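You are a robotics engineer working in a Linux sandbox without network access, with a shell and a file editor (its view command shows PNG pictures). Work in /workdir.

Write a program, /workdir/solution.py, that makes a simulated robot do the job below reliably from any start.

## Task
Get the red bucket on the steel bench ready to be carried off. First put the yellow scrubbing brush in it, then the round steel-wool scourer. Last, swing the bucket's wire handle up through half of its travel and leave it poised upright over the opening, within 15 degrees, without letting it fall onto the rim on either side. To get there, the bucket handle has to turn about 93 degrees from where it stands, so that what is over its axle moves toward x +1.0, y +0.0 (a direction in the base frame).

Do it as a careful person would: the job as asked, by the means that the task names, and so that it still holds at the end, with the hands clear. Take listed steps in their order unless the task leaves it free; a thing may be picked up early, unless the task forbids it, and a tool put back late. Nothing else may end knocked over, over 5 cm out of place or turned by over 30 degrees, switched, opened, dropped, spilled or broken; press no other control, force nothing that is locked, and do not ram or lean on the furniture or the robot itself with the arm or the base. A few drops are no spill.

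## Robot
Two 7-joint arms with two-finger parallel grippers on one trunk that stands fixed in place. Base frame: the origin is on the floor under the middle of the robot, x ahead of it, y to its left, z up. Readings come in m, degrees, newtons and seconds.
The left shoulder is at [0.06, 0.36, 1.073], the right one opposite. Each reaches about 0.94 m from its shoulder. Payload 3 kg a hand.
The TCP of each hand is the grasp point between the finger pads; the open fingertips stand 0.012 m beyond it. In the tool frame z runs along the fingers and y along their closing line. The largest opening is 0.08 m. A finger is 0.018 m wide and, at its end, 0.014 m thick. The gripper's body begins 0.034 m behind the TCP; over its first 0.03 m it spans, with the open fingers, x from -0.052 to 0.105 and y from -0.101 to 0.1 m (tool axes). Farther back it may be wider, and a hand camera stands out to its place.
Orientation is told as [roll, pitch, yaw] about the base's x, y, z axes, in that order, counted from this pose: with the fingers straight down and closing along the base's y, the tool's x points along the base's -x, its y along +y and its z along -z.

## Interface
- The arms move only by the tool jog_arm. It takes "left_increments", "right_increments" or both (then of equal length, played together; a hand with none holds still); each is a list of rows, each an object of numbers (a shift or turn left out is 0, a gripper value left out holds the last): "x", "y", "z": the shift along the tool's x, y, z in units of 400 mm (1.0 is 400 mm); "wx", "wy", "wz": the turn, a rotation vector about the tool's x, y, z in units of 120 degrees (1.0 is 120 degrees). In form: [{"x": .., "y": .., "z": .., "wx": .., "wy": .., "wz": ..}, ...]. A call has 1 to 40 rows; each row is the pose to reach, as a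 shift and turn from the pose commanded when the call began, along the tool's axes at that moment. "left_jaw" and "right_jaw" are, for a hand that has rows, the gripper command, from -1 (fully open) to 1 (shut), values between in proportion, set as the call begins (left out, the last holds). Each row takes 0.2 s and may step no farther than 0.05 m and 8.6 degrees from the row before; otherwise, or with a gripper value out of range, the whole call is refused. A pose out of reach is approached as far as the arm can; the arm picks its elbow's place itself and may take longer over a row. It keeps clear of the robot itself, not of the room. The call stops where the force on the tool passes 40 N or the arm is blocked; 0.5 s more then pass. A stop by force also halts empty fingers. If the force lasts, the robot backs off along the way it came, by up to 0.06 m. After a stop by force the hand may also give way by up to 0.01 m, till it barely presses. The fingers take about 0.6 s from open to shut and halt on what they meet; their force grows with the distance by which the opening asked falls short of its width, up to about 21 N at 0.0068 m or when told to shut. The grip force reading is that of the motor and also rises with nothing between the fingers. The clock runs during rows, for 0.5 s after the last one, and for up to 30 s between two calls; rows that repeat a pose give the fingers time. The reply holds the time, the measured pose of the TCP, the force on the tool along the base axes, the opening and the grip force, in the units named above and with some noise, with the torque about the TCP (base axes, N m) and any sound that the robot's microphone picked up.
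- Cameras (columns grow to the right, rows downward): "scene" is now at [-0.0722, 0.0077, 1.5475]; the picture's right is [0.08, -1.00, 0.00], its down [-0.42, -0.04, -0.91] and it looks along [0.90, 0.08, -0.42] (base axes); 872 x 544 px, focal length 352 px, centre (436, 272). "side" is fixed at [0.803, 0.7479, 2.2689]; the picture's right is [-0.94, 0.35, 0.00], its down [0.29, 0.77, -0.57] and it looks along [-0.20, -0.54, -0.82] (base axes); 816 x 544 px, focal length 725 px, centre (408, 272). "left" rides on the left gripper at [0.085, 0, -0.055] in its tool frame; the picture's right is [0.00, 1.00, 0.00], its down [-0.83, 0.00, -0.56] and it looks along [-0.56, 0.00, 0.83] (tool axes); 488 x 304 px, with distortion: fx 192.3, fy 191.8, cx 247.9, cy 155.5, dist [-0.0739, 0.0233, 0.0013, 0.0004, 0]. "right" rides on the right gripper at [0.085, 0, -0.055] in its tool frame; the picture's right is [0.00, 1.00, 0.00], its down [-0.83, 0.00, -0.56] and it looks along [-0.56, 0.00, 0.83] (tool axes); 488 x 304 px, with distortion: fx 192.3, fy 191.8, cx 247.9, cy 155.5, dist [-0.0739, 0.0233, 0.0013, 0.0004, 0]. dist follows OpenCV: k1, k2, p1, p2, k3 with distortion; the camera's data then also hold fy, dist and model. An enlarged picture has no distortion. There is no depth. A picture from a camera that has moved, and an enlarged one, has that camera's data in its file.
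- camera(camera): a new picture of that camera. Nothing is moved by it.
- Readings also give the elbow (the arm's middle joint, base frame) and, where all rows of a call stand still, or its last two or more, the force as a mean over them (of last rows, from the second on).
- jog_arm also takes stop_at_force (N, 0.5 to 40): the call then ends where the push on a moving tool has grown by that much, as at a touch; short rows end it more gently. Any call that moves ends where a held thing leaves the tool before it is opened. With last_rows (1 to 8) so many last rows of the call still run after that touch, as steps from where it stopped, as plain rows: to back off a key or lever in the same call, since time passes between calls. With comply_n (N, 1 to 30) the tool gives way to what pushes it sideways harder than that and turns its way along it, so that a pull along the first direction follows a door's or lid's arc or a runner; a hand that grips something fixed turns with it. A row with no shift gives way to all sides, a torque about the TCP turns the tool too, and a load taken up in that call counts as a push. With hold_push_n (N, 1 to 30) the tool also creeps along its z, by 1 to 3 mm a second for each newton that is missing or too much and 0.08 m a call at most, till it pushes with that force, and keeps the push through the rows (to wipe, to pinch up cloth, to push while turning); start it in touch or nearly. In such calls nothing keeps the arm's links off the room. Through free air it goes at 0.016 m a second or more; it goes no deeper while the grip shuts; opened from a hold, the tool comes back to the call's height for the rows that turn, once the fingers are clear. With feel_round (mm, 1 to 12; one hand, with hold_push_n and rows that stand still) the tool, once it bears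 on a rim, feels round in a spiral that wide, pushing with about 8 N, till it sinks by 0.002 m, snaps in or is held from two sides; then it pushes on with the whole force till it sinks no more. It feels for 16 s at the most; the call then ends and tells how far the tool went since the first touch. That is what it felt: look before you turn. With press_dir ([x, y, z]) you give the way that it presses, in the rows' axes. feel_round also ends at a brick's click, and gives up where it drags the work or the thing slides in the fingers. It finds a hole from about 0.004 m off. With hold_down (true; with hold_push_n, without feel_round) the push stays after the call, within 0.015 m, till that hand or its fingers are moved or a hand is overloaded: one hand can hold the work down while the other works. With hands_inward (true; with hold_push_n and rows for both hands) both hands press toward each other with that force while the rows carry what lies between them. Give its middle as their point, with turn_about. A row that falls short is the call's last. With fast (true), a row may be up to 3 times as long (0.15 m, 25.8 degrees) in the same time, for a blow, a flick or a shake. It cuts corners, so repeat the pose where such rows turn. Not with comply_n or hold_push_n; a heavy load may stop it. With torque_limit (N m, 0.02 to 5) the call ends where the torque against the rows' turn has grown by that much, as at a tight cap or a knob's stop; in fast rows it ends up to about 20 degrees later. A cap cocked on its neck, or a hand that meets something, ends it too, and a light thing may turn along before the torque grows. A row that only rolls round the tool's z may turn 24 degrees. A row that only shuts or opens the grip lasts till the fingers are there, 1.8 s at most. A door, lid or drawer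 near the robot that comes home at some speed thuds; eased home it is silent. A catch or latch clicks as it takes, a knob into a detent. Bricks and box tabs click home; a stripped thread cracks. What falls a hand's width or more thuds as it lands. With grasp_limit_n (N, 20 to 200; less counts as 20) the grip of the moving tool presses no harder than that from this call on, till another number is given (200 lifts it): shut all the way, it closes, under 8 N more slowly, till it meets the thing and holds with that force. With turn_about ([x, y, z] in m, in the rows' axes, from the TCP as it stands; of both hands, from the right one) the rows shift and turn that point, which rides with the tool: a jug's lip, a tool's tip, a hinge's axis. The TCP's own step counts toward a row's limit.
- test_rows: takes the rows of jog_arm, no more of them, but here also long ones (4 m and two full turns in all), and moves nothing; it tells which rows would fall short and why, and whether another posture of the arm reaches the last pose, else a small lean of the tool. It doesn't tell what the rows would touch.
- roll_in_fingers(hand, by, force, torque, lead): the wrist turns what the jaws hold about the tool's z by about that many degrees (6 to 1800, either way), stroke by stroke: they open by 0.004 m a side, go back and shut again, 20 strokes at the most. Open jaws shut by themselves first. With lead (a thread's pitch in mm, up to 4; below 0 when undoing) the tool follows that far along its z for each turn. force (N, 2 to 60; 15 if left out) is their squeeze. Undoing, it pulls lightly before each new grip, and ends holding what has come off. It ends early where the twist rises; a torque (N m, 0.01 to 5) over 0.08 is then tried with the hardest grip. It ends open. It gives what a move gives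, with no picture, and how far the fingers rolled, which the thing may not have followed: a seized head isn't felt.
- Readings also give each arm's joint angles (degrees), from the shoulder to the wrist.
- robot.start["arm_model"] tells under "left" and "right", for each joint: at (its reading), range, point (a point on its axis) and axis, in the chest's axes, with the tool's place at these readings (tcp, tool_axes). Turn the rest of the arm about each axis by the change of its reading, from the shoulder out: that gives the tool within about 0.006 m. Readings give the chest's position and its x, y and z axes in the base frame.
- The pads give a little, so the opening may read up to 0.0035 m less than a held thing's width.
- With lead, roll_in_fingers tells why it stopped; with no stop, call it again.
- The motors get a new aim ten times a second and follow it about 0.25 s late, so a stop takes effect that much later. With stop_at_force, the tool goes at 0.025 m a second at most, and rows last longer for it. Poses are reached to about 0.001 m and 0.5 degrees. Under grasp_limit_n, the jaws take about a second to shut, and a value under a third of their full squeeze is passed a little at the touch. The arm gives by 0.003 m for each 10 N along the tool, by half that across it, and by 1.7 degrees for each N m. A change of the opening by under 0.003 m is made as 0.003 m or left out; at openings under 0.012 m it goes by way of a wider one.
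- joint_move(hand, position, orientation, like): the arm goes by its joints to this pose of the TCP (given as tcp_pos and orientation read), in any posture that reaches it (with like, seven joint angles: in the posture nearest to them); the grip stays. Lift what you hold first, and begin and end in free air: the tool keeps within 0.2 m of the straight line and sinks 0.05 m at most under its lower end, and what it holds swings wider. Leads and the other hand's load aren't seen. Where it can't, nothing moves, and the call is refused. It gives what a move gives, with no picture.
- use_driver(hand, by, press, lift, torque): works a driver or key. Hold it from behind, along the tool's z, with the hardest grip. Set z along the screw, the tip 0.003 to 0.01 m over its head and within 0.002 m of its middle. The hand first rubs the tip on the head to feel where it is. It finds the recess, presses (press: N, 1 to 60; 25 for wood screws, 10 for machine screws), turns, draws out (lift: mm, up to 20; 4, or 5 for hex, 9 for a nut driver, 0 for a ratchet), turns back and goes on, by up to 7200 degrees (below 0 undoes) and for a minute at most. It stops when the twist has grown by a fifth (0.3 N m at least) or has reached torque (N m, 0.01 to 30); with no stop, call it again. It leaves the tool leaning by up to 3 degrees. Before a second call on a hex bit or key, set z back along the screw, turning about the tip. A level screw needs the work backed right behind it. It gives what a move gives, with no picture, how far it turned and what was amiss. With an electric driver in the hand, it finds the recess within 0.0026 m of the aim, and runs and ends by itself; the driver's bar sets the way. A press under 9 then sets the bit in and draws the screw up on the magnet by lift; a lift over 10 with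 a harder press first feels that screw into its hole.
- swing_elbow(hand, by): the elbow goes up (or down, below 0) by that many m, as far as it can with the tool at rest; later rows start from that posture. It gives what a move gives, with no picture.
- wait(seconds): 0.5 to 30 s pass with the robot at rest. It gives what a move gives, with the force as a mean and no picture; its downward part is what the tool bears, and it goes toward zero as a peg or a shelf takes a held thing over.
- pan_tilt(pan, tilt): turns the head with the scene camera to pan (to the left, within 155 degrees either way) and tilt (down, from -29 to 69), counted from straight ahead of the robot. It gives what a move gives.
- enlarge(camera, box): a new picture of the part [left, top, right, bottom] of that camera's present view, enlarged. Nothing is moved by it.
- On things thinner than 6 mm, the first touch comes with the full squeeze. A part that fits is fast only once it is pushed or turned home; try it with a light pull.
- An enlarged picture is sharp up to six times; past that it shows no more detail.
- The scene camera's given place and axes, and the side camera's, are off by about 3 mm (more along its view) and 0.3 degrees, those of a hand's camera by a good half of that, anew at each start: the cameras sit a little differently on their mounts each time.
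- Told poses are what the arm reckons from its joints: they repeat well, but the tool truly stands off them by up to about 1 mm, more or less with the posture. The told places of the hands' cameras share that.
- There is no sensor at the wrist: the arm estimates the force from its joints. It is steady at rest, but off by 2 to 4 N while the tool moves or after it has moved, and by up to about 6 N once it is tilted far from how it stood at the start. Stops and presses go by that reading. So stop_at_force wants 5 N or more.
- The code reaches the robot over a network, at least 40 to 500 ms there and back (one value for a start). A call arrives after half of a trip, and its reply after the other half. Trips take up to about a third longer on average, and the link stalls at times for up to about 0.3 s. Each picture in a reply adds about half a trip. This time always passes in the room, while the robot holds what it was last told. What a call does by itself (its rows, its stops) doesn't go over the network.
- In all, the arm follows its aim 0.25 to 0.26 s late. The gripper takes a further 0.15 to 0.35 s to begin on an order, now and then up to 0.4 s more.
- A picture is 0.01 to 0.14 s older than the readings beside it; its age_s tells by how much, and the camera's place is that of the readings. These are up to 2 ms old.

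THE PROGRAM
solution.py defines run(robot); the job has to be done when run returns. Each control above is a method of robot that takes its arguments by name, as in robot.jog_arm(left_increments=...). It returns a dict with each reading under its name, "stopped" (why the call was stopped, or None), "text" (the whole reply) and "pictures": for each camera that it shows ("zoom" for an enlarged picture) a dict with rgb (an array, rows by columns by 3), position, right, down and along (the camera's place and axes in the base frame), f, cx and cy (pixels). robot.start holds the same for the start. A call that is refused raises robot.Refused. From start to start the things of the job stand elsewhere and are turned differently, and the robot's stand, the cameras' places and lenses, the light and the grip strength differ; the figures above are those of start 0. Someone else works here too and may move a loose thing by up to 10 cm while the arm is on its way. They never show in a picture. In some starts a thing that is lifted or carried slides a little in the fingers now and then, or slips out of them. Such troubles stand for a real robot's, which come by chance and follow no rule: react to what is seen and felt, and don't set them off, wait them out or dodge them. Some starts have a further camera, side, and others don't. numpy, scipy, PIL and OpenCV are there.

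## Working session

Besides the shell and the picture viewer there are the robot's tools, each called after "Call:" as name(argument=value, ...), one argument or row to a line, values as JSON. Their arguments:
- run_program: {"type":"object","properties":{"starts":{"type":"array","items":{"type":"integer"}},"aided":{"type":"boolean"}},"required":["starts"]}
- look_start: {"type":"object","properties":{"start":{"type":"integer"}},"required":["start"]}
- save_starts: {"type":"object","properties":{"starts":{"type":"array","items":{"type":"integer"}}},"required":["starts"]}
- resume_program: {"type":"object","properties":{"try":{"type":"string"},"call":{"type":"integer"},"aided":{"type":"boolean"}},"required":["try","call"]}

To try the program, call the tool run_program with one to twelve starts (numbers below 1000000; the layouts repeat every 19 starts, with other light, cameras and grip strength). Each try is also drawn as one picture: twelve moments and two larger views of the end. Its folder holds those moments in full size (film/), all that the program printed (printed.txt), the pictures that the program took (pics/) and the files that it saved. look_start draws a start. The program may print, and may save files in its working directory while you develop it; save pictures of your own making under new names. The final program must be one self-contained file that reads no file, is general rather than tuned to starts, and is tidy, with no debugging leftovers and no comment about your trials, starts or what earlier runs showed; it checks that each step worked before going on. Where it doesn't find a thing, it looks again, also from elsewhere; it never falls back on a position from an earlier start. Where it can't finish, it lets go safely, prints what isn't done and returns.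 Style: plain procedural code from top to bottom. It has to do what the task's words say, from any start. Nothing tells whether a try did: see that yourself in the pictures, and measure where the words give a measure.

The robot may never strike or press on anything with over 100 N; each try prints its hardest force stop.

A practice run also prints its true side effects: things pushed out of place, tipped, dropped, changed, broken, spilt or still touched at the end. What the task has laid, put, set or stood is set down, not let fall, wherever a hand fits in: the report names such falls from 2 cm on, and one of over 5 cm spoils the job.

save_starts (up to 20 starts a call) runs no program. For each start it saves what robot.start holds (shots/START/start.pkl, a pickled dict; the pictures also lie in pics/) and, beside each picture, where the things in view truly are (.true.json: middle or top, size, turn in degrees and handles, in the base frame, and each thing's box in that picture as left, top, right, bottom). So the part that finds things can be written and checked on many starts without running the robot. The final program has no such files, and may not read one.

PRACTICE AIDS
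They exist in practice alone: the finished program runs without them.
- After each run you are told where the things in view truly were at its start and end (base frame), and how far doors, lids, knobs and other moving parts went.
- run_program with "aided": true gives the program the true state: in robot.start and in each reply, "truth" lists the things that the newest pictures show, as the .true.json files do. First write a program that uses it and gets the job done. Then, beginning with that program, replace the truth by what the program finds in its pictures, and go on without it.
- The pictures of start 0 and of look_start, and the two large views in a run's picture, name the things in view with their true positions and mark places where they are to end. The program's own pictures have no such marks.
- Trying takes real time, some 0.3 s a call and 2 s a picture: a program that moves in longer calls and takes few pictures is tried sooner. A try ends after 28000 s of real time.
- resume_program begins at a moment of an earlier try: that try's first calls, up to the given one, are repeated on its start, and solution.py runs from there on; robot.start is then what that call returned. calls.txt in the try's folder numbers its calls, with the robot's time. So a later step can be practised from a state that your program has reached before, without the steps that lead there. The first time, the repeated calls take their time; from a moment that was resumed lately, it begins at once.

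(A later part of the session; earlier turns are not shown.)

```bash
cd /workdir; sed -n '/stow... the scourer/,$p' runs/020_start65/out.txt | cut -c1-200
```

```text
stow... the scourer
  find_from_afar... the scourer
    #39 t113 joint_move right  [0.6685, -0.2894, 1.3127] F [1.2, -0.9, 0.5] w 0.08  
    #40 t116 joint_move right  [0.4614, -0.5064, 1.3539] F [1.9, -1.6, -0.2] w 0.08  
    fit_bucket (<view 19>) [0.7489, 0.0981, 0.8501] -> [0.7485, 0.098, 0.8501]
    recognise the scourer (<view 20>, <view 21>, <view 22>) [0.7513, 0.0986, 0.8501] 0.7500 0.6000 -> {middle [0.6436, 0.1931, 0.8676], yaw 0.0000, roll 0.0000, match 0.9090}
  find_from_afar -> {middle [0.6436, 0.1931, 0.8676], yaw 0.0000, roll 0.0000, match 0.9090}
  pick_up... the scourer
    plan_grasp  left {point [0.6436, 0.1931, 0.8706], bar None, opening 0.0800} () -> {price 0.1381, fault 0.0016, hand left}
    #45 t124 jog_arm left 5 [0.4621, 0.5061, 1.3537] F [2.4, -1.2, -0.2] w 0.08  
    #46 t126 joint_move left  [0.5731, 0.2428, 1.1695] F [1.8, -1.7, 0.5] w 0.08  
    fit_bucket (<view 23>) [0.7489, 0.0981, 0.8501] -> [0.7488, 0.0982, 0.8501]
    approach... the scourer
      recognise the scourer (<view 24>) [0.6436, 0.1931, 0.8501] 0.1600 0.6000 {middle [0.6436, 0.1931, 0.8676], yaw 0.0000, roll 0.0000, match 0.9090} -> {middle [0.6483, 0.1944, 0.8676], yaw 0.0000,
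      #49 t137 jog_arm left 12 [0.6228, 0.2166, 0.9253] F [3.1, -1.2, -0.2] w 0.08  
      recognise the scourer (<view 25>) [0.6477, 0.1949, 0.8501] 0.1600 0.6000 {middle [0.6477, 0.1949, 0.8676], yaw 0.0000, roll 0.0000, match 0.8819} -> {middle [0.6445, 0.196, 0.8676], yaw 0.0000, 
      #51 t140 jog_arm left 4 [0.6416, 0.1982, 0.8708] F [4.0, 0.4, 0.5] w 0.08  
      recognise the scourer (<view 26>) [0.6463, 0.1943, 0.8461] 0.0080 0.6000 {middle [0.6463, 0.1943, 0.8676], yaw 0.0000, roll 0.0000, match 0.7853} -> None
      recognise the scourer (<view 26>) [0.6463, 0.1943, 0.8501] 0.0080 0.6000 {middle [0.6463, 0.1943, 0.8676], yaw 0.0000, roll 0.0000, match 0.7853} -> {middle [0.6374, 0.2016, 0.8676], yaw 0.0000,
      recognise the scourer (<view 26>) [0.6463, 0.1943, 0.8541] 0.0080 0.6000 {middle [0.6463, 0.1943, 0.8676], yaw 0.0000, roll 0.0000, match 0.7853} -> {middle [0.6355, 0.2052, 0.8716], yaw 0.0000,
      recognise the scourer (<view 26>) [0.6463, 0.1943, 0.8581] 0.0080 0.6000 {middle [0.6463, 0.1943, 0.8676], yaw 0.0000, roll 0.0000, match 0.7853} -> None
    approach -> ({middle [0.6463, 0.1943, 0.8676], yaw 0.0000, roll 0.0000, match 0.7853}, True)
       TRUTH steel scourer [0.646, 0.195, 0.873] 105.0 1 
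    #53 t143 jog_arm left 6 [0.6417, 0.1986, 0.8709] F [2.7, -0.4, 1.4] w 0.0412  
       TRUTH steel scourer [0.579, 0.241, 1.17] 105.0 11 
    #54 t147 jog_arm left 16 [0.575, 0.2449, 1.1691] F [4.0, 0.2, 1.2] w 0.0406  
  pick_up -> {price 0.1381, fault 0.0016, hand left, opening 0.0800}
  lower_into_bucket...
    plan_lowering  left <(6, 4)> -> {price 0.1074, fault 0.0000, hand left}
       TRUTH steel scourer [0.75, 0.067, 1.173] 72.0 18 
    #55 t154 joint_move left  [0.7483, 0.0734, 1.1732] F [1.4, -0.9, -0.9] w 0.0406  
    fit_bucket (<view 27>) [0.7489, 0.0981, 0.8501] -> [0.7478, 0.0983, 0.8501]
       TRUTH steel scourer [0.753, 0.08, 0.96] 71.0 21 
    #57 t164 jog_arm left 9 [0.7508, 0.0867, 0.9603] F [3.0, -0.6, 1.9] w 0.0406  
    fit_bucket (<view 28>) [0.7489, 0.0981, 0.8501] -> [0.748, 0.0982, 0.8501]
       TRUTH steel scourer [0.783, 0.041, 0.876] 29.0 180 
       TRUTH bucket handle [0.623, 0.099, 1.093] None None 93.0
    #59 t167 jog_arm left 5 [0.751, 0.0868, 0.9608] F [2.5, -1.0, 1.8] w 0.0797  
    #60 t169 jog_arm left 9 [0.7478, 0.0738, 1.1734] F [0.4, 0.0, -1.8] w 0.0797  
  lower_into_bucket -> True
  #61 t171 jog_arm left 5 [0.7478, 0.0741, 1.173] F [1.1, 0.4, -0.2] w 0.0797  
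  is_in_bucket... the scourer left
    plan_look  left [0.7513, 0.0986, 0.8501] -> {price 0.0437, fault 0.0000, hand left}
    #62 t173 joint_move left  [0.7864, 0.0275, 1.2082] F [0.7, -1.6, -2.3] w 0.0797  
    fit_bucket (<view 29>) [0.7513, 0.0986, 0.8501] -> [0.7596, 0.1024, 0.8502]
    recognise the brush (<view 30>) [0.7568, 0.1011, 0.8542] 0.0900 0.3800 -> {middle [0.7597, 0.1167, 0.897], yaw 3.6820, roll 0.0000, match 0.8302}
    recognise the brush (<view 30>) [0.7568, 0.1011, 0.8902] 0.0900 0.3800 -> {middle [0.765, 0.1178, 0.9314], yaw 3.6728, roll 0.0000, match 0.6377}
    recognise the brush (<view 30>) [0.7568, 0.1011, 0.9352] 0.0900 0.3800 -> {middle [0.775, 0.117, 0.977], yaw 3.6152, roll 0.0000, match 0.3802}
    recognise the scourer (<view 30>) [0.7568, 0.1011, 0.8542] 0.0900 0.3800 -> {middle [0.7845, 0.0458, 0.8717], yaw 0.0000, roll 0.0000, match 0.8347}
    recognise the scourer (<view 30>) [0.7568, 0.1011, 0.8902] 0.0900 0.3800 -> {middle [0.7821, 0.0513, 0.9077], yaw 0.0000, roll 0.0000, match 0.8223}
    recognise the scourer (<view 30>) [0.7568, 0.1011, 0.9352] 0.0900 0.3800 -> {middle [0.7785, 0.0588, 0.9527], yaw 0.0000, roll 0.0000, match 0.6970}
  is_in_bucket -> True
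stow -> True
raise_handle...
  fit_bucket (<view 31>) [0.7489, 0.0981, 0.8501] -> [0.7477, 0.0983, 0.8501]
  plan_swing  left -> {price 0.0098, fault 0.0000, hand left}
  plan_swing  right -> {price 0.0236, fault 0.0000, hand right}
  #66 t194 jog_arm left 5 [0.7862, 0.0273, 1.2081] F [2.2, -1.4, -1.9] w 0.0698  
  #67 t196 joint_move left  [0.6855, 0.0715, 1.3537] F [3.4, 1.4, -0.5] w 0.0698  
  #68 t198 joint_move left  [0.518, 0.1061, 1.1512] F [3.8, 2.3, 1.1] w 0.0698  
  fit_bucket (<view 32>) [0.7489, 0.0981, 0.8501] -> [0.7493, 0.0977, 0.8501]
  fit_bucket (<view 33>) [0.7568, 0.1011, 0.8502] -> [0.7613, 0.1034, 0.8502]
  fit_handle <view 33> [0.7598, 0.1027, 0.8502] <(40,)> <(60,)> -> {facing 3.1585, bail 1.5954}
     TRUTH scrubbing brush [0.759, 0.112, 0.901] -148.0 0 
     TRUTH bucket [0.758, 0.099, 0.987] -90.0 0 
     TRUTH steel scourer [0.786, 0.041, 0.876] 29.0 180 
     TRUTH bucket handle [0.759, 0.099, 1.233] None None -0.5
  #71 t214 jog_arm left 39 [0.7833, 0.1027, 1.2482] F [3.8, -1.5, -0.8] w 0.0698  
  #72 t216 jog_arm left 7 [0.7464, 0.1108, 1.2882] F [2.8, 0.5, -3.3] w 0.0698  
  #73 t218 wait right  [0.4616, -0.5064, 1.3539] F [1.5, -2.5, 0.2] w 0.08  
  check_handle... left
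    fit_bucket (<view 34>) [0.7598, 0.1027, 0.8502] -> [0.7578, 0.1031, 0.8502]
    fit_handle <view 34> [0.7584, 0.103, 0.8502] <(40,)> <(193,)> -> {facing 3.1479, bail -0.0160}
    #75 t221 joint_move left  [0.4618, 0.5064, 1.354] F [1.9, -2.4, -1.6] w 0.0698  
    fit_bucket (<view 36>) [0.7584, 0.103, 0.8502] -> [0.747, 0.0975, 0.8528]
    fit_handle <view 36> [0.747, 0.0975, 0.8528] <(29,)> <(29,)> -> {facing 3.1731, bail 0.0720}
  check_handle -> True
raise_handle -> True
real time 284.6933801174164
```

```bash
cd /workdir; ls dev runs 2>/dev/null | head -80; cat dev/build.sh; wc -l dev/p*.py; cat dev/p1_head.py
```

```text
dev:
a1.py
bak1
bak2
base.py
build.sh
e1.py
e2.py
e3.py
good_017.py
good_019.py
kin.py
lib.py
mkset.py
mkset2.py
mont.py
p1_head.py
p2_plan.py
p3_move.py
p4_see.py
p5_find.py
p6_job.py
pv.py
sheet.py
t_dbg.py
t_fall.py
t_false.py
t_in.py
t_in2.py
t_lie.py
t_pics.py
t_plan.py
t_s3.py
t_s3b.py
t_s3c.py
t_set.py
tools.py
undefined.py
z_drop.py
z_log.py
z_shift.py

runs:
002_start0
003_start0
004_start0
005_start0
006_start1
006_start10
006_start3
006_start6
006_start7
006_start8
007_start2
007_start4
008_start11
008_start12
008_start13
008_start4
008_start5
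008_start9
009_start14
009_start15
009_start16
009_start17
009_start18
009_start19
009_start20
009_start22
009_start25
009_start26
009_start27
009_start29
010_start27
011_start20
011_start27
011_start30
011_start31
011_start32
#!/bin/sh
# build.sh [final|drop]: joins the parts into solution.py; without "final" the logging wrapper is appended
cd /workdir/dev
cat p1_head.py p2_plan.py p3_move.py p4_see.py p5_find.py p6_job.py > ../solution.py
[ "$1" = final ] || cat z_log.py >> ../solution.py
[ "$1" = drop ] && cat z_drop.py >> ../solution.py
[ "$1" = shift ] && cat z_shift.py >> ../solution.py
python -m py_compile ../solution.py && python undefined.py
rm -rf ../__pycache__
  197 dev/p1_head.py
  237 dev/p2_plan.py
   95 dev/p3_move.py
  138 dev/p4_see.py
  215 dev/p5_find.py
  333 dev/p6_job.py
    8 dev/pv.py
 1223 total
"""Put the brush and then the scourer into the bucket, and stand the bucket's handle upright."""
import warnings

import cv2
import numpy as np
from scipy.ndimage import map_coordinates
from scipy.optimize import least_squares
from scipy.spatial.transform import Rotation as Rot

BRUSH, SCOURER = "the brush", "the scourer"
HANDS = ("left", "right")

# Sizes of the things, in metres and radians. Heights count from the bench top.
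RIM_HEIGHT = 0.265
RIM_RADIUS = 0.138
PIVOT_HEIGHT = 0.245
BAIL_RADIUS = 0.146
GRIP_RADIUS = 0.0105
BRUSH_RESTS = ((0.0, 0.042), (1.85, 0.026), (-1.85, 0.026))  # its roll, and the height of its middle
PLATE_UNDERSIDE = -0.0166  # where its bristles begin, from its middle
SCOURER_RADIUS = 0.036
SCOURER_HEIGHT = 0.035
CLUTTER_HEIGHT = 0.1

# The robot. The hand camera's place and its right, down and along are in the tool frame.
JAW_SPAN = 0.08
FINGER_BALLS = 6
CAMERA_PLACE = np.array([0.085, 0.0, -0.055])
CAMERA_AXES = np.array([[0.0, 1.0, 0.0], [-0.83, 0.0, -0.56], [-0.56, 0.0, 0.83]])
PARKED = np.radians([-20.0, -25, 0, 105, 0, 90, -20])

LEAST_MATCH = {BRUSH: 0.3, SCOURER: 0.6}
LEAST_MATCH_IN_BUCKET = 0.38
LIGHT_IN_BUCKET = np.float32([1.15, 1, 1])
GREATEST_FAULT = 0.025
SWING_OPENING = 0.07
STANDOFF = 0.06
TRAVEL_HEIGHT = 0.27
UPRIGHT_WITHIN = np.radians(7)
NO_BALLS = np.zeros((0, 4))
UP = np.array([0.0, 0.0, 1.0])
FINGERS_DOWN = np.diag([-1.0, 1.0, -1.0])


# ---------------------------------------------------------------- geometry

def unit(v):
    v = np.asarray(v, float)
    return v / np.linalg.norm(v, axis=-1, keepdims=True)


def level(angle):
    """The level unit vector that points at this angle from x."""
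    return np.stack([np.cos(angle), np.sin(angle), 0 * angle], -1)


def turn(axis, angle):
    """Rotation matrices about one unit axis, by an angle or an array of angles."""
    x, y, z = axis
    cross = np.array([[0, -z, y], [z, 0, -x], [-y, x, 0]])
    angle = np.asarray(angle, float)[..., None, None]
    return np.eye(3) + np.sin(angle) * cross + (1 - np.cos(angle)) * (cross @ cross)


def attitude(heading, ahead, aside, yaw=0.0):
    """Tool axes: fingers down and turned by yaw, then leaning ahead and aside of the heading.

    With no yaw, the fingers close squarely on a level bar that lies along the heading.
    """
    return (turn(UP, heading) @ turn((1, 0, 0), aside) @ turn((0, -1, 0), ahead)
            @ turn(UP, yaw) @ FINGERS_DOWN)


def ball_line(a, b, radius_a, radius_b, count):
    """Balls (x, y, z, radius) along a line."""
    return np.c_[np.linspace(a, b, count), np.linspace(radius_a, radius_b, count)]


def placed(balls, position, axes):
    return np.c_[balls[:, :3] @ axes.T + position, balls[:, 3]]


# ---------------------------------------------------------------- the arms

def hand_balls(opening):
    """The gripper, its camera and its fingers as balls in the tool frame; the pads come last."""
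    balls = [[x * (1.0 if abs(y) > 0.06 else 1.6), y, z, 0.011] for x in (-0.011, 0.011)
             for y in np.linspace(-0.092, 0.092, 11) for z in (-0.045, -0.063, -0.081, -0.099)]
    balls += [[0, y, -0.122, 0.024] for y in np.linspace(-0.085, 0.085, 8)]
    balls += [[0, y, -0.145, 0.024] for y in (-0.08, -0.055, 0.055, 0.08)]
    balls += [[0.084, 0, -0.055, 0.024], [0.06, 0, -0.075, 0.012], [0.04, 0, -0.09, 0.012]]
    balls += [[-0.041, y, z, 0.013] for y in (-0.01, 0.01) for z in (-0.055, -0.075)]
    for out, z, radius in ((0.014, -0.022, 0.012), (0.009, -0.008, 0.01), (0.007, 0.004, 0.008)):
        balls += [[0, side * (opening / 2 + out), z, radius] for side in (-1, 1)]
    return np.array(balls)


def arm_of(start, hand):
    """Joint axes and link balls of one arm in the base frame, at the model's own posture."""
    model = start["arm_model"][hand]
    chest, axes = np.array(start["chest position"]), np.array(start["chest axes"])
    point, axis = np.array(model["point"]) @ axes + chest, unit(np.array(model["axis"]) @ axes)
    tcp = np.array(model["tcp"]) @ axes + chest
    tool = Rot.from_matrix((np.array(model["tool_axes"]) @ axes).T).as_matrix()
    side = 1.0 if hand == "right" else -1.0
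    elbow, wrist = point[3], point[4]
    fore, inner, back = side * axis[4], side * axis[5], -tool[:, 2]
    links = [
        (2, ball_line(point[0], point[2], 0.085, 0.07, 6)),
        (3, ball_line(elbow - 0.045 * axis[3], elbow + 0.045 * axis[3], 0.07, 0.07, 3)),
        (3, ball_line(wrist - 0.39 * fore, wrist - 0.22 * fore, 0.064, 0.059, 7)),
        (4, ball_line(wrist - 0.2 * fore + 0.01 * inner, wrist + 0.065 * inner, 0.056, 0.05, 10)),
        (4, ball_line(wrist - 0.16 * fore + 0.06 * inner, wrist + 0.085 * inner, 0.04, 0.05, 8)),
        (5, ball_line(wrist - 0.008 * inner, wrist + 0.04 * inner, 0.051, 0.052, 4)),
        (5, ball_line(wrist, tcp + 0.207 * back, 0.05, 0.048, 5)),
        (5, ball_line(tcp + 0.14 * back, tcp + 0.25 * back, 0.046, 0.05, 6)),
    ]
    return {"side": side, "at": np.radians(model["at"]), "limits": np.radians(model["range"]),
            "point": point, "axis": axis, "tcp": tcp, "tool": tool, "links": links}


def pose_of(job, hand):
    reading = job["reading"]
    turned = Rot.from_euler("xyz", reading[hand + "_orientation"], degrees=True).as_matrix()
    return np.array(reading[hand + "_tcp_pos"]), turned @ FINGERS_DOWN


def posture_of(job, hand):
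    return np.radians(job["reading"][hand + "_joint angles"])


def opening_of(job, hand):
    return job["reading"][hand + "_width"]


def chain(arm, q):
    """For each joint and posture, the turn and shift of its link from the model's own posture."""
    axes, shift = np.eye(3)[None], np.zeros(3)
    turns, shifts = [], []
    for j in range(7):
        own = turn(arm["axis"][j], q[:, j] - arm["at"][j])
        shift = shift + (axes @ (arm["point"][j] - own @ arm["point"][j])[..., None])[..., 0]
        axes = axes @ own
        turns.append(axes)
        shifts.append(shift)
    return np.array(turns), np.array(shifts)


def tool_pose(arm, q):
    turns, shifts = chain(arm, q)
    return turns[6] @ arm["tcp"] + shifts[6], turns[6] @ arm["tool"]


def arm_balls(arm, q, tool_balls):
    """Centres (posture, ball, xyz) and radii of the whole arm; the tool's balls come last."""
    turns, shifts = chain(arm, q)
    parts = arm["links"] + [(6, placed(tool_balls, arm["tcp"], arm["tool"]))]
    centres = [balls[:, :3] @ turns[j].transpose(0, 2, 1) + shifts[j][:, None] for j, balls in parts]
    return np.concatenate(centres, 1), np.concatenate([balls[:, 3] for _, balls in parts])


def solve(arm, positions, axes, q, steps, swivel=None):
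    """The postures that least motion leads to from q, and how far they miss their poses.

    swivel, if given, is how far the elbow's axis is to be tipped out of the level.
    """
    for step in range(steps + 1):
        turns, shifts = chain(arm, q)
        tcp, tool = turns[6] @ arm["tcp"] + shifts[6], turns[6] @ arm["tool"]
        miss = np.c_[positions - tcp, 0.3 * Rot.from_matrix(axes @ tool.transpose(0, 2, 1)).as_rotvec()]
        if step == steps:
            return q, np.linalg.norm(miss, axis=1)
        spins = np.einsum("jnab,jb->nja", turns, arm["axis"])
        points = np.einsum("jnab,jb->nja", turns, arm["point"]) + shifts.transpose(1, 0, 2)
        effect = np.concatenate([np.cross(spins, tcp[:, None] - points), 0.3 * spins], 2)
        if swivel is not None:
            tipping = np.cross(spins, spins[:, 3:4])[:, :, 2:] * (np.arange(7) < 3)[:, None]
            effect = np.concatenate([effect, 0.2 * arm["side"] * tipping], 2)
            miss = np.c_[miss, 0.2 * (swivel - arm["side"] * spins[:, 3, 2])]
        square = effect.transpose(0, 2, 1) @ effect + 2e-5 * np.eye(effect.shape[2])
        change = (effect @ np.linalg.solve(square, miss[..., None]))[..., 0]
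        q = q + change * np.minimum(1, 0.5 / (np.abs(change).max(1, keepdims=True) + 1e-9))
        q[:, 3] = np.maximum(q[:, 3], np.radians(31))


def postures_for(arm, positions, axes, swivel):
    """Elbow-up postures for these poses."""
    reach = positions - arm["point"][0]
    q = np.tile(np.radians([0.0, 30, 0, 85, 0, 70, 0]), (len(positions), 1))
    q[:, 0] = arm["side"] * np.arctan2(reach[:, 1], reach[:, 0])
    rest = tool_pose(arm, q)[1].transpose(0, 2, 1) @ axes
    q[:, 6] = arm["side"] * np.arctan2(rest[:, 1, 0] - rest[:, 0, 1], rest[:, 0, 0] + rest[:, 1, 1])
    q = solve(arm, positions, axes, q, 9, swivel)[0]
    middle = arm["limits"].mean(1)
    return (q - middle + np.pi) % (2 * np.pi) - np.pi + middle
```

```bash
cd /workdir; cat dev/p6_job.py
```

```text
# ---------------------------------------------------------------- looking

def with_fingers_marked(job, view, camera):
    if camera in HANDS:
        fingers = placed(hand_balls(opening_of(job, camera))[-FINGER_BALLS:], *pose_of(job, camera))
        view["unused"] = drawn(view, [ball[:3] + globe(ball[3] + 0.003) for ball in fingers])
    return view


def look(job, camera):
    view = prepared(job["robot"].camera(camera=camera)["pictures"][camera])
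    return with_fingers_marked(job, view, camera)


def look_closer(job, camera, view, points):
    """An enlarged picture of the part of a camera's present view that shows these points."""
    pixels, size = pixels_of(view, points), np.array(view["rgb"].shape[1::-1])
    half = size * np.clip((np.ptp(pixels, axis=0) / size).max() * 0.55, 0.1, 0.5)
    middle = np.clip((pixels.min(0) + pixels.max(0)) / 2, half, size - half)
    box = np.rint(np.r_[middle - half, middle + half]).astype(int).tolist()
    zoom = prepared(job["robot"].enlarge(camera=camera, box=box)["pictures"]["zoom"], view["cast"])
    return with_fingers_marked(job, zoom, camera)


def look_down(job, hand, target):
    """A picture from a hand that has gone to look down on a place, with the other one parked."""
    park(job, [other_than(hand)])
    travel(job, hand, plan_look(job, hand, target)["q"][0])
    return look(job, hand)


def round_bucket(foot):
    return foot + np.vstack([ring(0.16, 0), ring(0.16, PIVOT_HEIGHT + BAIL_RADIUS + 0.02)])


def survey_bucket(job):
    """Find the bucket, the bench top under it and its handle, turning the head if need be. Tells whether it did."""
    for pan in (None, 0, 30, -30):
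        if pan is not None:
            job["robot"].pan_tilt(pan=pan, tilt=30)
        scene = look(job, "scene")
        rough = spot_bucket(scene)
        if rough is None:
            continue
        zoom = look_closer(job, "scene", scene, round_bucket(rough))
        foot = fit_bucket([zoom, look(job, "left"), look(job, "right")], rough, height_free=True)
        if foot is None:
            continue
        in_scene, in_zoom = fit_bucket([scene], foot), fit_bucket([zoom], foot, height_free=True)
        if in_scene is None or in_zoom is None:
            continue
        handle = fit_handle(zoom, in_zoom, np.radians(np.arange(0, 360, 1.5)), np.radians(np.arange(0, 97)))
        if handle:
            job["bucket"] = dict(handle, foot=foot, in_scene=in_scene)
            return True
    return False


def bucket_has_moved(job):
    """Follow the bucket with the head's camera. Tells whether it has changed its place."""
    bucket, scene = job["bucket"], look(job, "scene")
    seen = fit_bucket([scene], bucket["in_scene"])
    if seen is None or np.linalg.norm(seen - bucket["in_scene"]) < 0.008:
        return False
    bucket.update(foot=bucket["foot"] + seen - bucket["in_scene"], in_scene=seen)
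    bucket.update(fit_handle(scene, seen, bucket["facing"] + np.arange(-0.8, 0.8, 0.02), bucket["bail"]) or {})
    return True


def refine_bucket(job, view):
    """Correct the bucket's place by a hand's picture from close by."""
    bucket = job["bucket"]
    foot = fit_bucket([view], bucket["foot"])
    if foot is not None and np.linalg.norm(foot - bucket["foot"]) < 0.015:
        bucket["foot"] = (bucket["foot"] + 2 * foot) / 3


def recognise_outside(name, views, place, within, bucket):
    """A thing on the bench beside the bucket, or None."""
    thing = recognise(name, views, place, within, bucket, LEAST_MATCH[name])
    return thing if thing and np.linalg.norm((thing["middle"] - bucket["foot"])[:2]) > 0.11 else None


def recognise_inside(name, view, bucket):
    """A thing as it lies on the bucket's floor or on what is in there, or None.

    Bristles look like steel wool, so those of a brush on its side are left out of the picture.
    """
    brush = recognise_inside(BRUSH, view, bucket) if name == SCOURER else None
    if brush and brush["roll"]:
        bristles = [np.vstack(points[:, None] + globe(0.008)) for points in brush_parts(brush)[1]]
        view = dict(view, unused=view["unused"] | drawn(view, bristles))
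    return best_match(recognise(name, [view], bucket["foot"] + height * UP, 0.09, bucket, LEAST_MATCH_IN_BUCKET)
                      for height in (0.004, 0.04, 0.085))


def find_from_afar(job, name):
    """Look for a thing on the bench from the head and the parked hands."""
    park(job)
    bucket_has_moved(job)
    views = [look(job, camera) for camera in ("scene",) + HANDS]
    return recognise_outside(name, views, job["bucket"]["foot"], 0.75, job["bucket"])


def find_from_above(job, name):
    """Look for a thing on the bench from above, on either side of the bucket."""
    bucket = job["bucket"]
    places = {"left": bucket["foot"] + (0, 0.3, 0), "right": bucket["foot"] - (0, 0.3, 0)}
    return best_match(recognise_outside(name, [look_down(job, hand, place)], place, 0.35, bucket)
                      for hand, place in places.items())


def is_in_bucket(job, name, hand):
    """Look into the bucket from above and tell whether the thing is there. The brush's handle is noted as a ridge."""
    bucket = job["bucket"]
    view = look_down(job, hand, bucket["foot"])
    refine_bucket(job, view)
    zoom = look_closer(job, hand, view, bucket["foot"] + np.vstack([ring(0.11, 0), ring(0.12, 0.1)]))
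    thing = recognise_inside(name, dict(zoom, rgb=zoom["rgb"] / LIGHT_IN_BUCKET), bucket)
    if thing and name == BRUSH:
        job["ridge"] = placed(brush_handle_balls(), thing["middle"] - bucket["foot"], axes_of(thing))
    return thing is not None


def measure_handle(job, view, bails):
    """Bring the handle's facing and angle up to date from a hand's picture. Tells whether the grip was seen."""
    bucket = job["bucket"]
    refine_bucket(job, view)
    handle = fit_handle(view, bucket["foot"], bucket["facing"] + np.arange(-0.2, 0.2, 0.01), bails)
    bucket.update(handle or {})
    return handle is not None


def check_handle(job, hand):
    """Measure the handle's angle, take the hand away and see that it stays. Tells whether the angle is known."""
    bucket, any_angle = job["bucket"], np.radians(np.arange(-96, 97))
    bucket["bail"] = 0.0
    measured = measure_handle(job, look(job, hand), any_angle)
    park(job, [hand])
    if measured:
        zoom = look_closer(job, "scene", look(job, "scene"), round_bucket(bucket["foot"]))
        foot = fit_bucket([zoom], bucket["foot"], height_free=True)
        nearby = np.arange(-0.14, 0.14, 0.01)
        if foot is not None and fit_handle(zoom, foot, bucket["facing"] + nearby, bucket["bail"] + nearby):
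            return True
    bucket["bail"] = 0.0
    measured = measure_handle(job, look_down(job, hand, grip_point(bucket, 0) - 0.06 * UP), any_angle)
    park(job, [hand])
    return measured


# ---------------------------------------------------------------- the steps of the job

def holds(job, hand):
    return 0.012 < opening_of(job, hand) < 0.062


def small_shift(view, thing, seen, tolerance):
    """The level shift, across the line of sight, with which a thing is seen; None if it is turned or farther off."""
    shift, sight = seen["middle"] - thing["middle"], unit(seen["middle"] - view["position"])
    across = shift - (shift @ sight) * sight
    turned = abs(np.sin(seen["yaw"] - thing["yaw"])) > 0.15 or axes_of(seen)[:, 2] @ axes_of(thing)[:, 2] < 0.9
    if turned or np.linalg.norm(across) > tolerance or np.linalg.norm(shift) > 0.035:
        return None
    return across * (1, 1, 0)


def is_in_place(name, view, thing, bucket):
    """Tells whether a picture from very close by shows the thing where it was.

    From there a small error in its height changes its size, so several heights are tried.
    """
    places = [np.r_[thing["middle"][:2], bucket["foot"][2] + rise] for rise in (-0.004, 0, 0.004, 0.008)]
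    seen = best_match(recognise(name, [view], place, 0.008, bucket, LEAST_MATCH[name], thing) for place in places)
    return seen is not None and small_shift(view, thing, seen, 0.012) is not None


def approach(job, name, thing, track, blocked):
    """Go down a grasping track, looking at the thing at each stage and following small errors.

    Gives the thing as last seen, or None, and whether the fingers now stand round it.
    """
    hand, bucket = track["hand"], job["bucket"]
    for stage, tolerance in ((slice(1, 7), 0.007), (slice(7, 9), 0.01)):
        view, place = look(job, hand), np.r_[thing["middle"][:2], bucket["foot"][2]]
        seen = recognise(name, [view], place, 0.16, bucket, LEAST_MATCH[name], thing)
        shift = seen and small_shift(view, thing, seen, tolerance)
        if shift is None:
            return seen, False
        track["positions"] += shift
        thing = dict(seen, middle=thing["middle"] + shift)
        if not glide(job, hand, track["positions"][stage], track["axes"][stage], guard=8):
            blocked.append(track["axes"][-1])
            return thing, False
    return (thing, True) if is_in_place(name, look(job, hand), thing, bucket) else (None, False)


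def pick_up(job, name, thing):
    """Take a thing off the bench and lift it. Gives the track that was used, with the load, or None."""
    blocked = []
    for _ in range(8):
        grasp = grasp_of(name, thing)
        hand = min(HANDS, key=lambda hand: np.linalg.norm(from_shoulder(job, hand, grasp["point"])))
        track = plan_grasp(job, hand, grasp, blocked)
        if track["fault"] > 0.002:
            track = min(track, plan_grasp(job, other_than(hand), grasp, blocked), key=lambda track: track["price"])
        if track["fault"] > GREATEST_FAULT:
            return None
        hand = track["hand"]
        park(job, [other_than(hand)])
        open_jaws(job, hand, grasp["opening"])
        if not travel(job, hand, track["q"][0]):
            blocked.append(track["axes"][-1])
            continue
        if bucket_has_moved(job):
            continue
        thing, in_place = approach(job, name, thing, track, blocked)
        if in_place:
            shut_jaws(job, hand)
            position, axes = pose_of(job, hand)
            load = placed(grasp_of(name, thing)["balls"], -position @ axes, axes.T)
            if holds(job, hand):
                retreat(job, track)
            if holds(job, hand):
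                return dict(track, opening=grasp["opening"], load=load)
            open_jaws(job, hand, grasp["opening"])
            thing = None
        retreat(job, track)
        if thing is None:
            return None
    return None


def lower_into_bucket(job, held):
    """Carry the held thing as deep into the bucket as the arm can and let go. Tells whether it left the hand there."""
    hand = held["hand"]
    for _ in range(4):
        track = plan_lowering(job, hand, held["load"])
        arrived = travel(job, hand, track["q"][0], held["load"])
        if not holds(job, hand):
            return False
        if bucket_has_moved(job) or not arrived:
            continue
        arrived = glide(job, hand, track["positions"][1:], track["axes"][1:], guard=7)
        moved = bucket_has_moved(job)
        x, y, z = (placed(held["load"], *pose_of(job, hand))[:, :3] - job["bucket"]["foot"]).T
        inside = np.hypot(x, y).max() < RIM_RADIUS - 0.02 and (z.max() < RIM_HEIGHT or (arrived and not moved))
        if inside:
            open_jaws(job, hand, held["opening"])
        retreat(job, track)
        if inside or not holds(job, hand):
            return inside
    put_back(job, held)
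    return False


def put_back(job, held):
    """Set the held thing down where it was taken from."""
    hand = held["hand"]
    travel(job, hand, held["q"][0], held["load"])
    glide(job, hand, held["positions"], held["axes"], guard=7)
    open_jaws(job, hand, held["opening"])
    retreat(job, held)


def stow(job, name):
    """Put one thing into the bucket, starting afresh whenever it gets away. Tells whether it is in."""
    lifted = let_go_inside = False
    for attempt in range(8):
        thing = find_from_afar(job, name)
        if thing is None and lifted and is_in_bucket(job, name, HANDS[attempt % 2]):
            return True
        thing = thing or find_from_above(job, name)
        if thing is None and let_go_inside:
            return True
        held = thing and pick_up(job, name, thing)
        if held:
            lifted, let_go_inside = True, lower_into_bucket(job, held)
            open_jaws(job, held["hand"], JAW_SPAN)
            if let_go_inside and is_in_bucket(job, name, held["hand"]):
                return True
    return False


def swing(job, track):
    """Run a swinging track from its first pose; if the hand is held up, draw it straight back."""
    hand = track["hand"]
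    if glide(job, hand, track["positions"][1:-2], track["axes"][1:-2], 0.01, guard=15):
        glide(job, hand, track["positions"][-2:], track["axes"][-2:], 0.01)
    else:
        position, axes = pose_of(job, hand)
        glide(job, hand, [position - 0.07 * axes[:, 2]], [axes], 0.01)


def raise_handle(job):
    """Carry the handle up on a finger and leave it upright. Tells whether it stands so with the hands clear."""
    bucket = job["bucket"]
    for _ in range(6):
        bucket_has_moved(job)
        track = min((plan_swing(job, hand) for hand in HANDS), key=lambda track: track["price"])
        if track["fault"] > GREATEST_FAULT:
            return False
        hand, planned = track["hand"], dict(bucket)
        park(job, [other_than(hand)])
        open_jaws(job, hand, SWING_OPENING)
        if not travel(job, hand, track["q"][0]) or bucket_has_moved(job):
            continue
        if measure_handle(job, look(job, hand), bucket["bail"] + np.arange(-0.3, 0.3, 0.01)):
            if np.linalg.norm(grip_point(bucket, bucket["bail"]) - grip_point(planned, planned["bail"])) > 0.012:
                continue
            swing(job, dict(track, positions=track["positions"] + bucket["foot"] - planned["foot"]))
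            job["robot"].wait(seconds=2)
        if check_handle(job, hand) and abs(bucket["bail"]) < UPRIGHT_WITHIN:
            return True
    return False


def run(robot):
    job = {"robot": robot, "reading": robot.start, "bucket": None, "ridge": NO_BALLS,
           "arms": {hand: arm_of(robot.start, hand) for hand in HANDS}}
    left_to_do = ["put the brush in the bucket", "put the scourer in the bucket", "stand the handle upright"]
    park(job)
    if survey_bucket(job) and stow(job, BRUSH):
        left_to_do.pop(0)
        if stow(job, SCOURER):
            left_to_do.pop(0)
            if raise_handle(job):
                left_to_do.pop(0)
    park(job)
    if left_to_do:
        print("Not done: " + "; ".join(left_to_do) + ".")
    else:
        print("The brush and the scourer are in the bucket, and its handle stands upright.")
```

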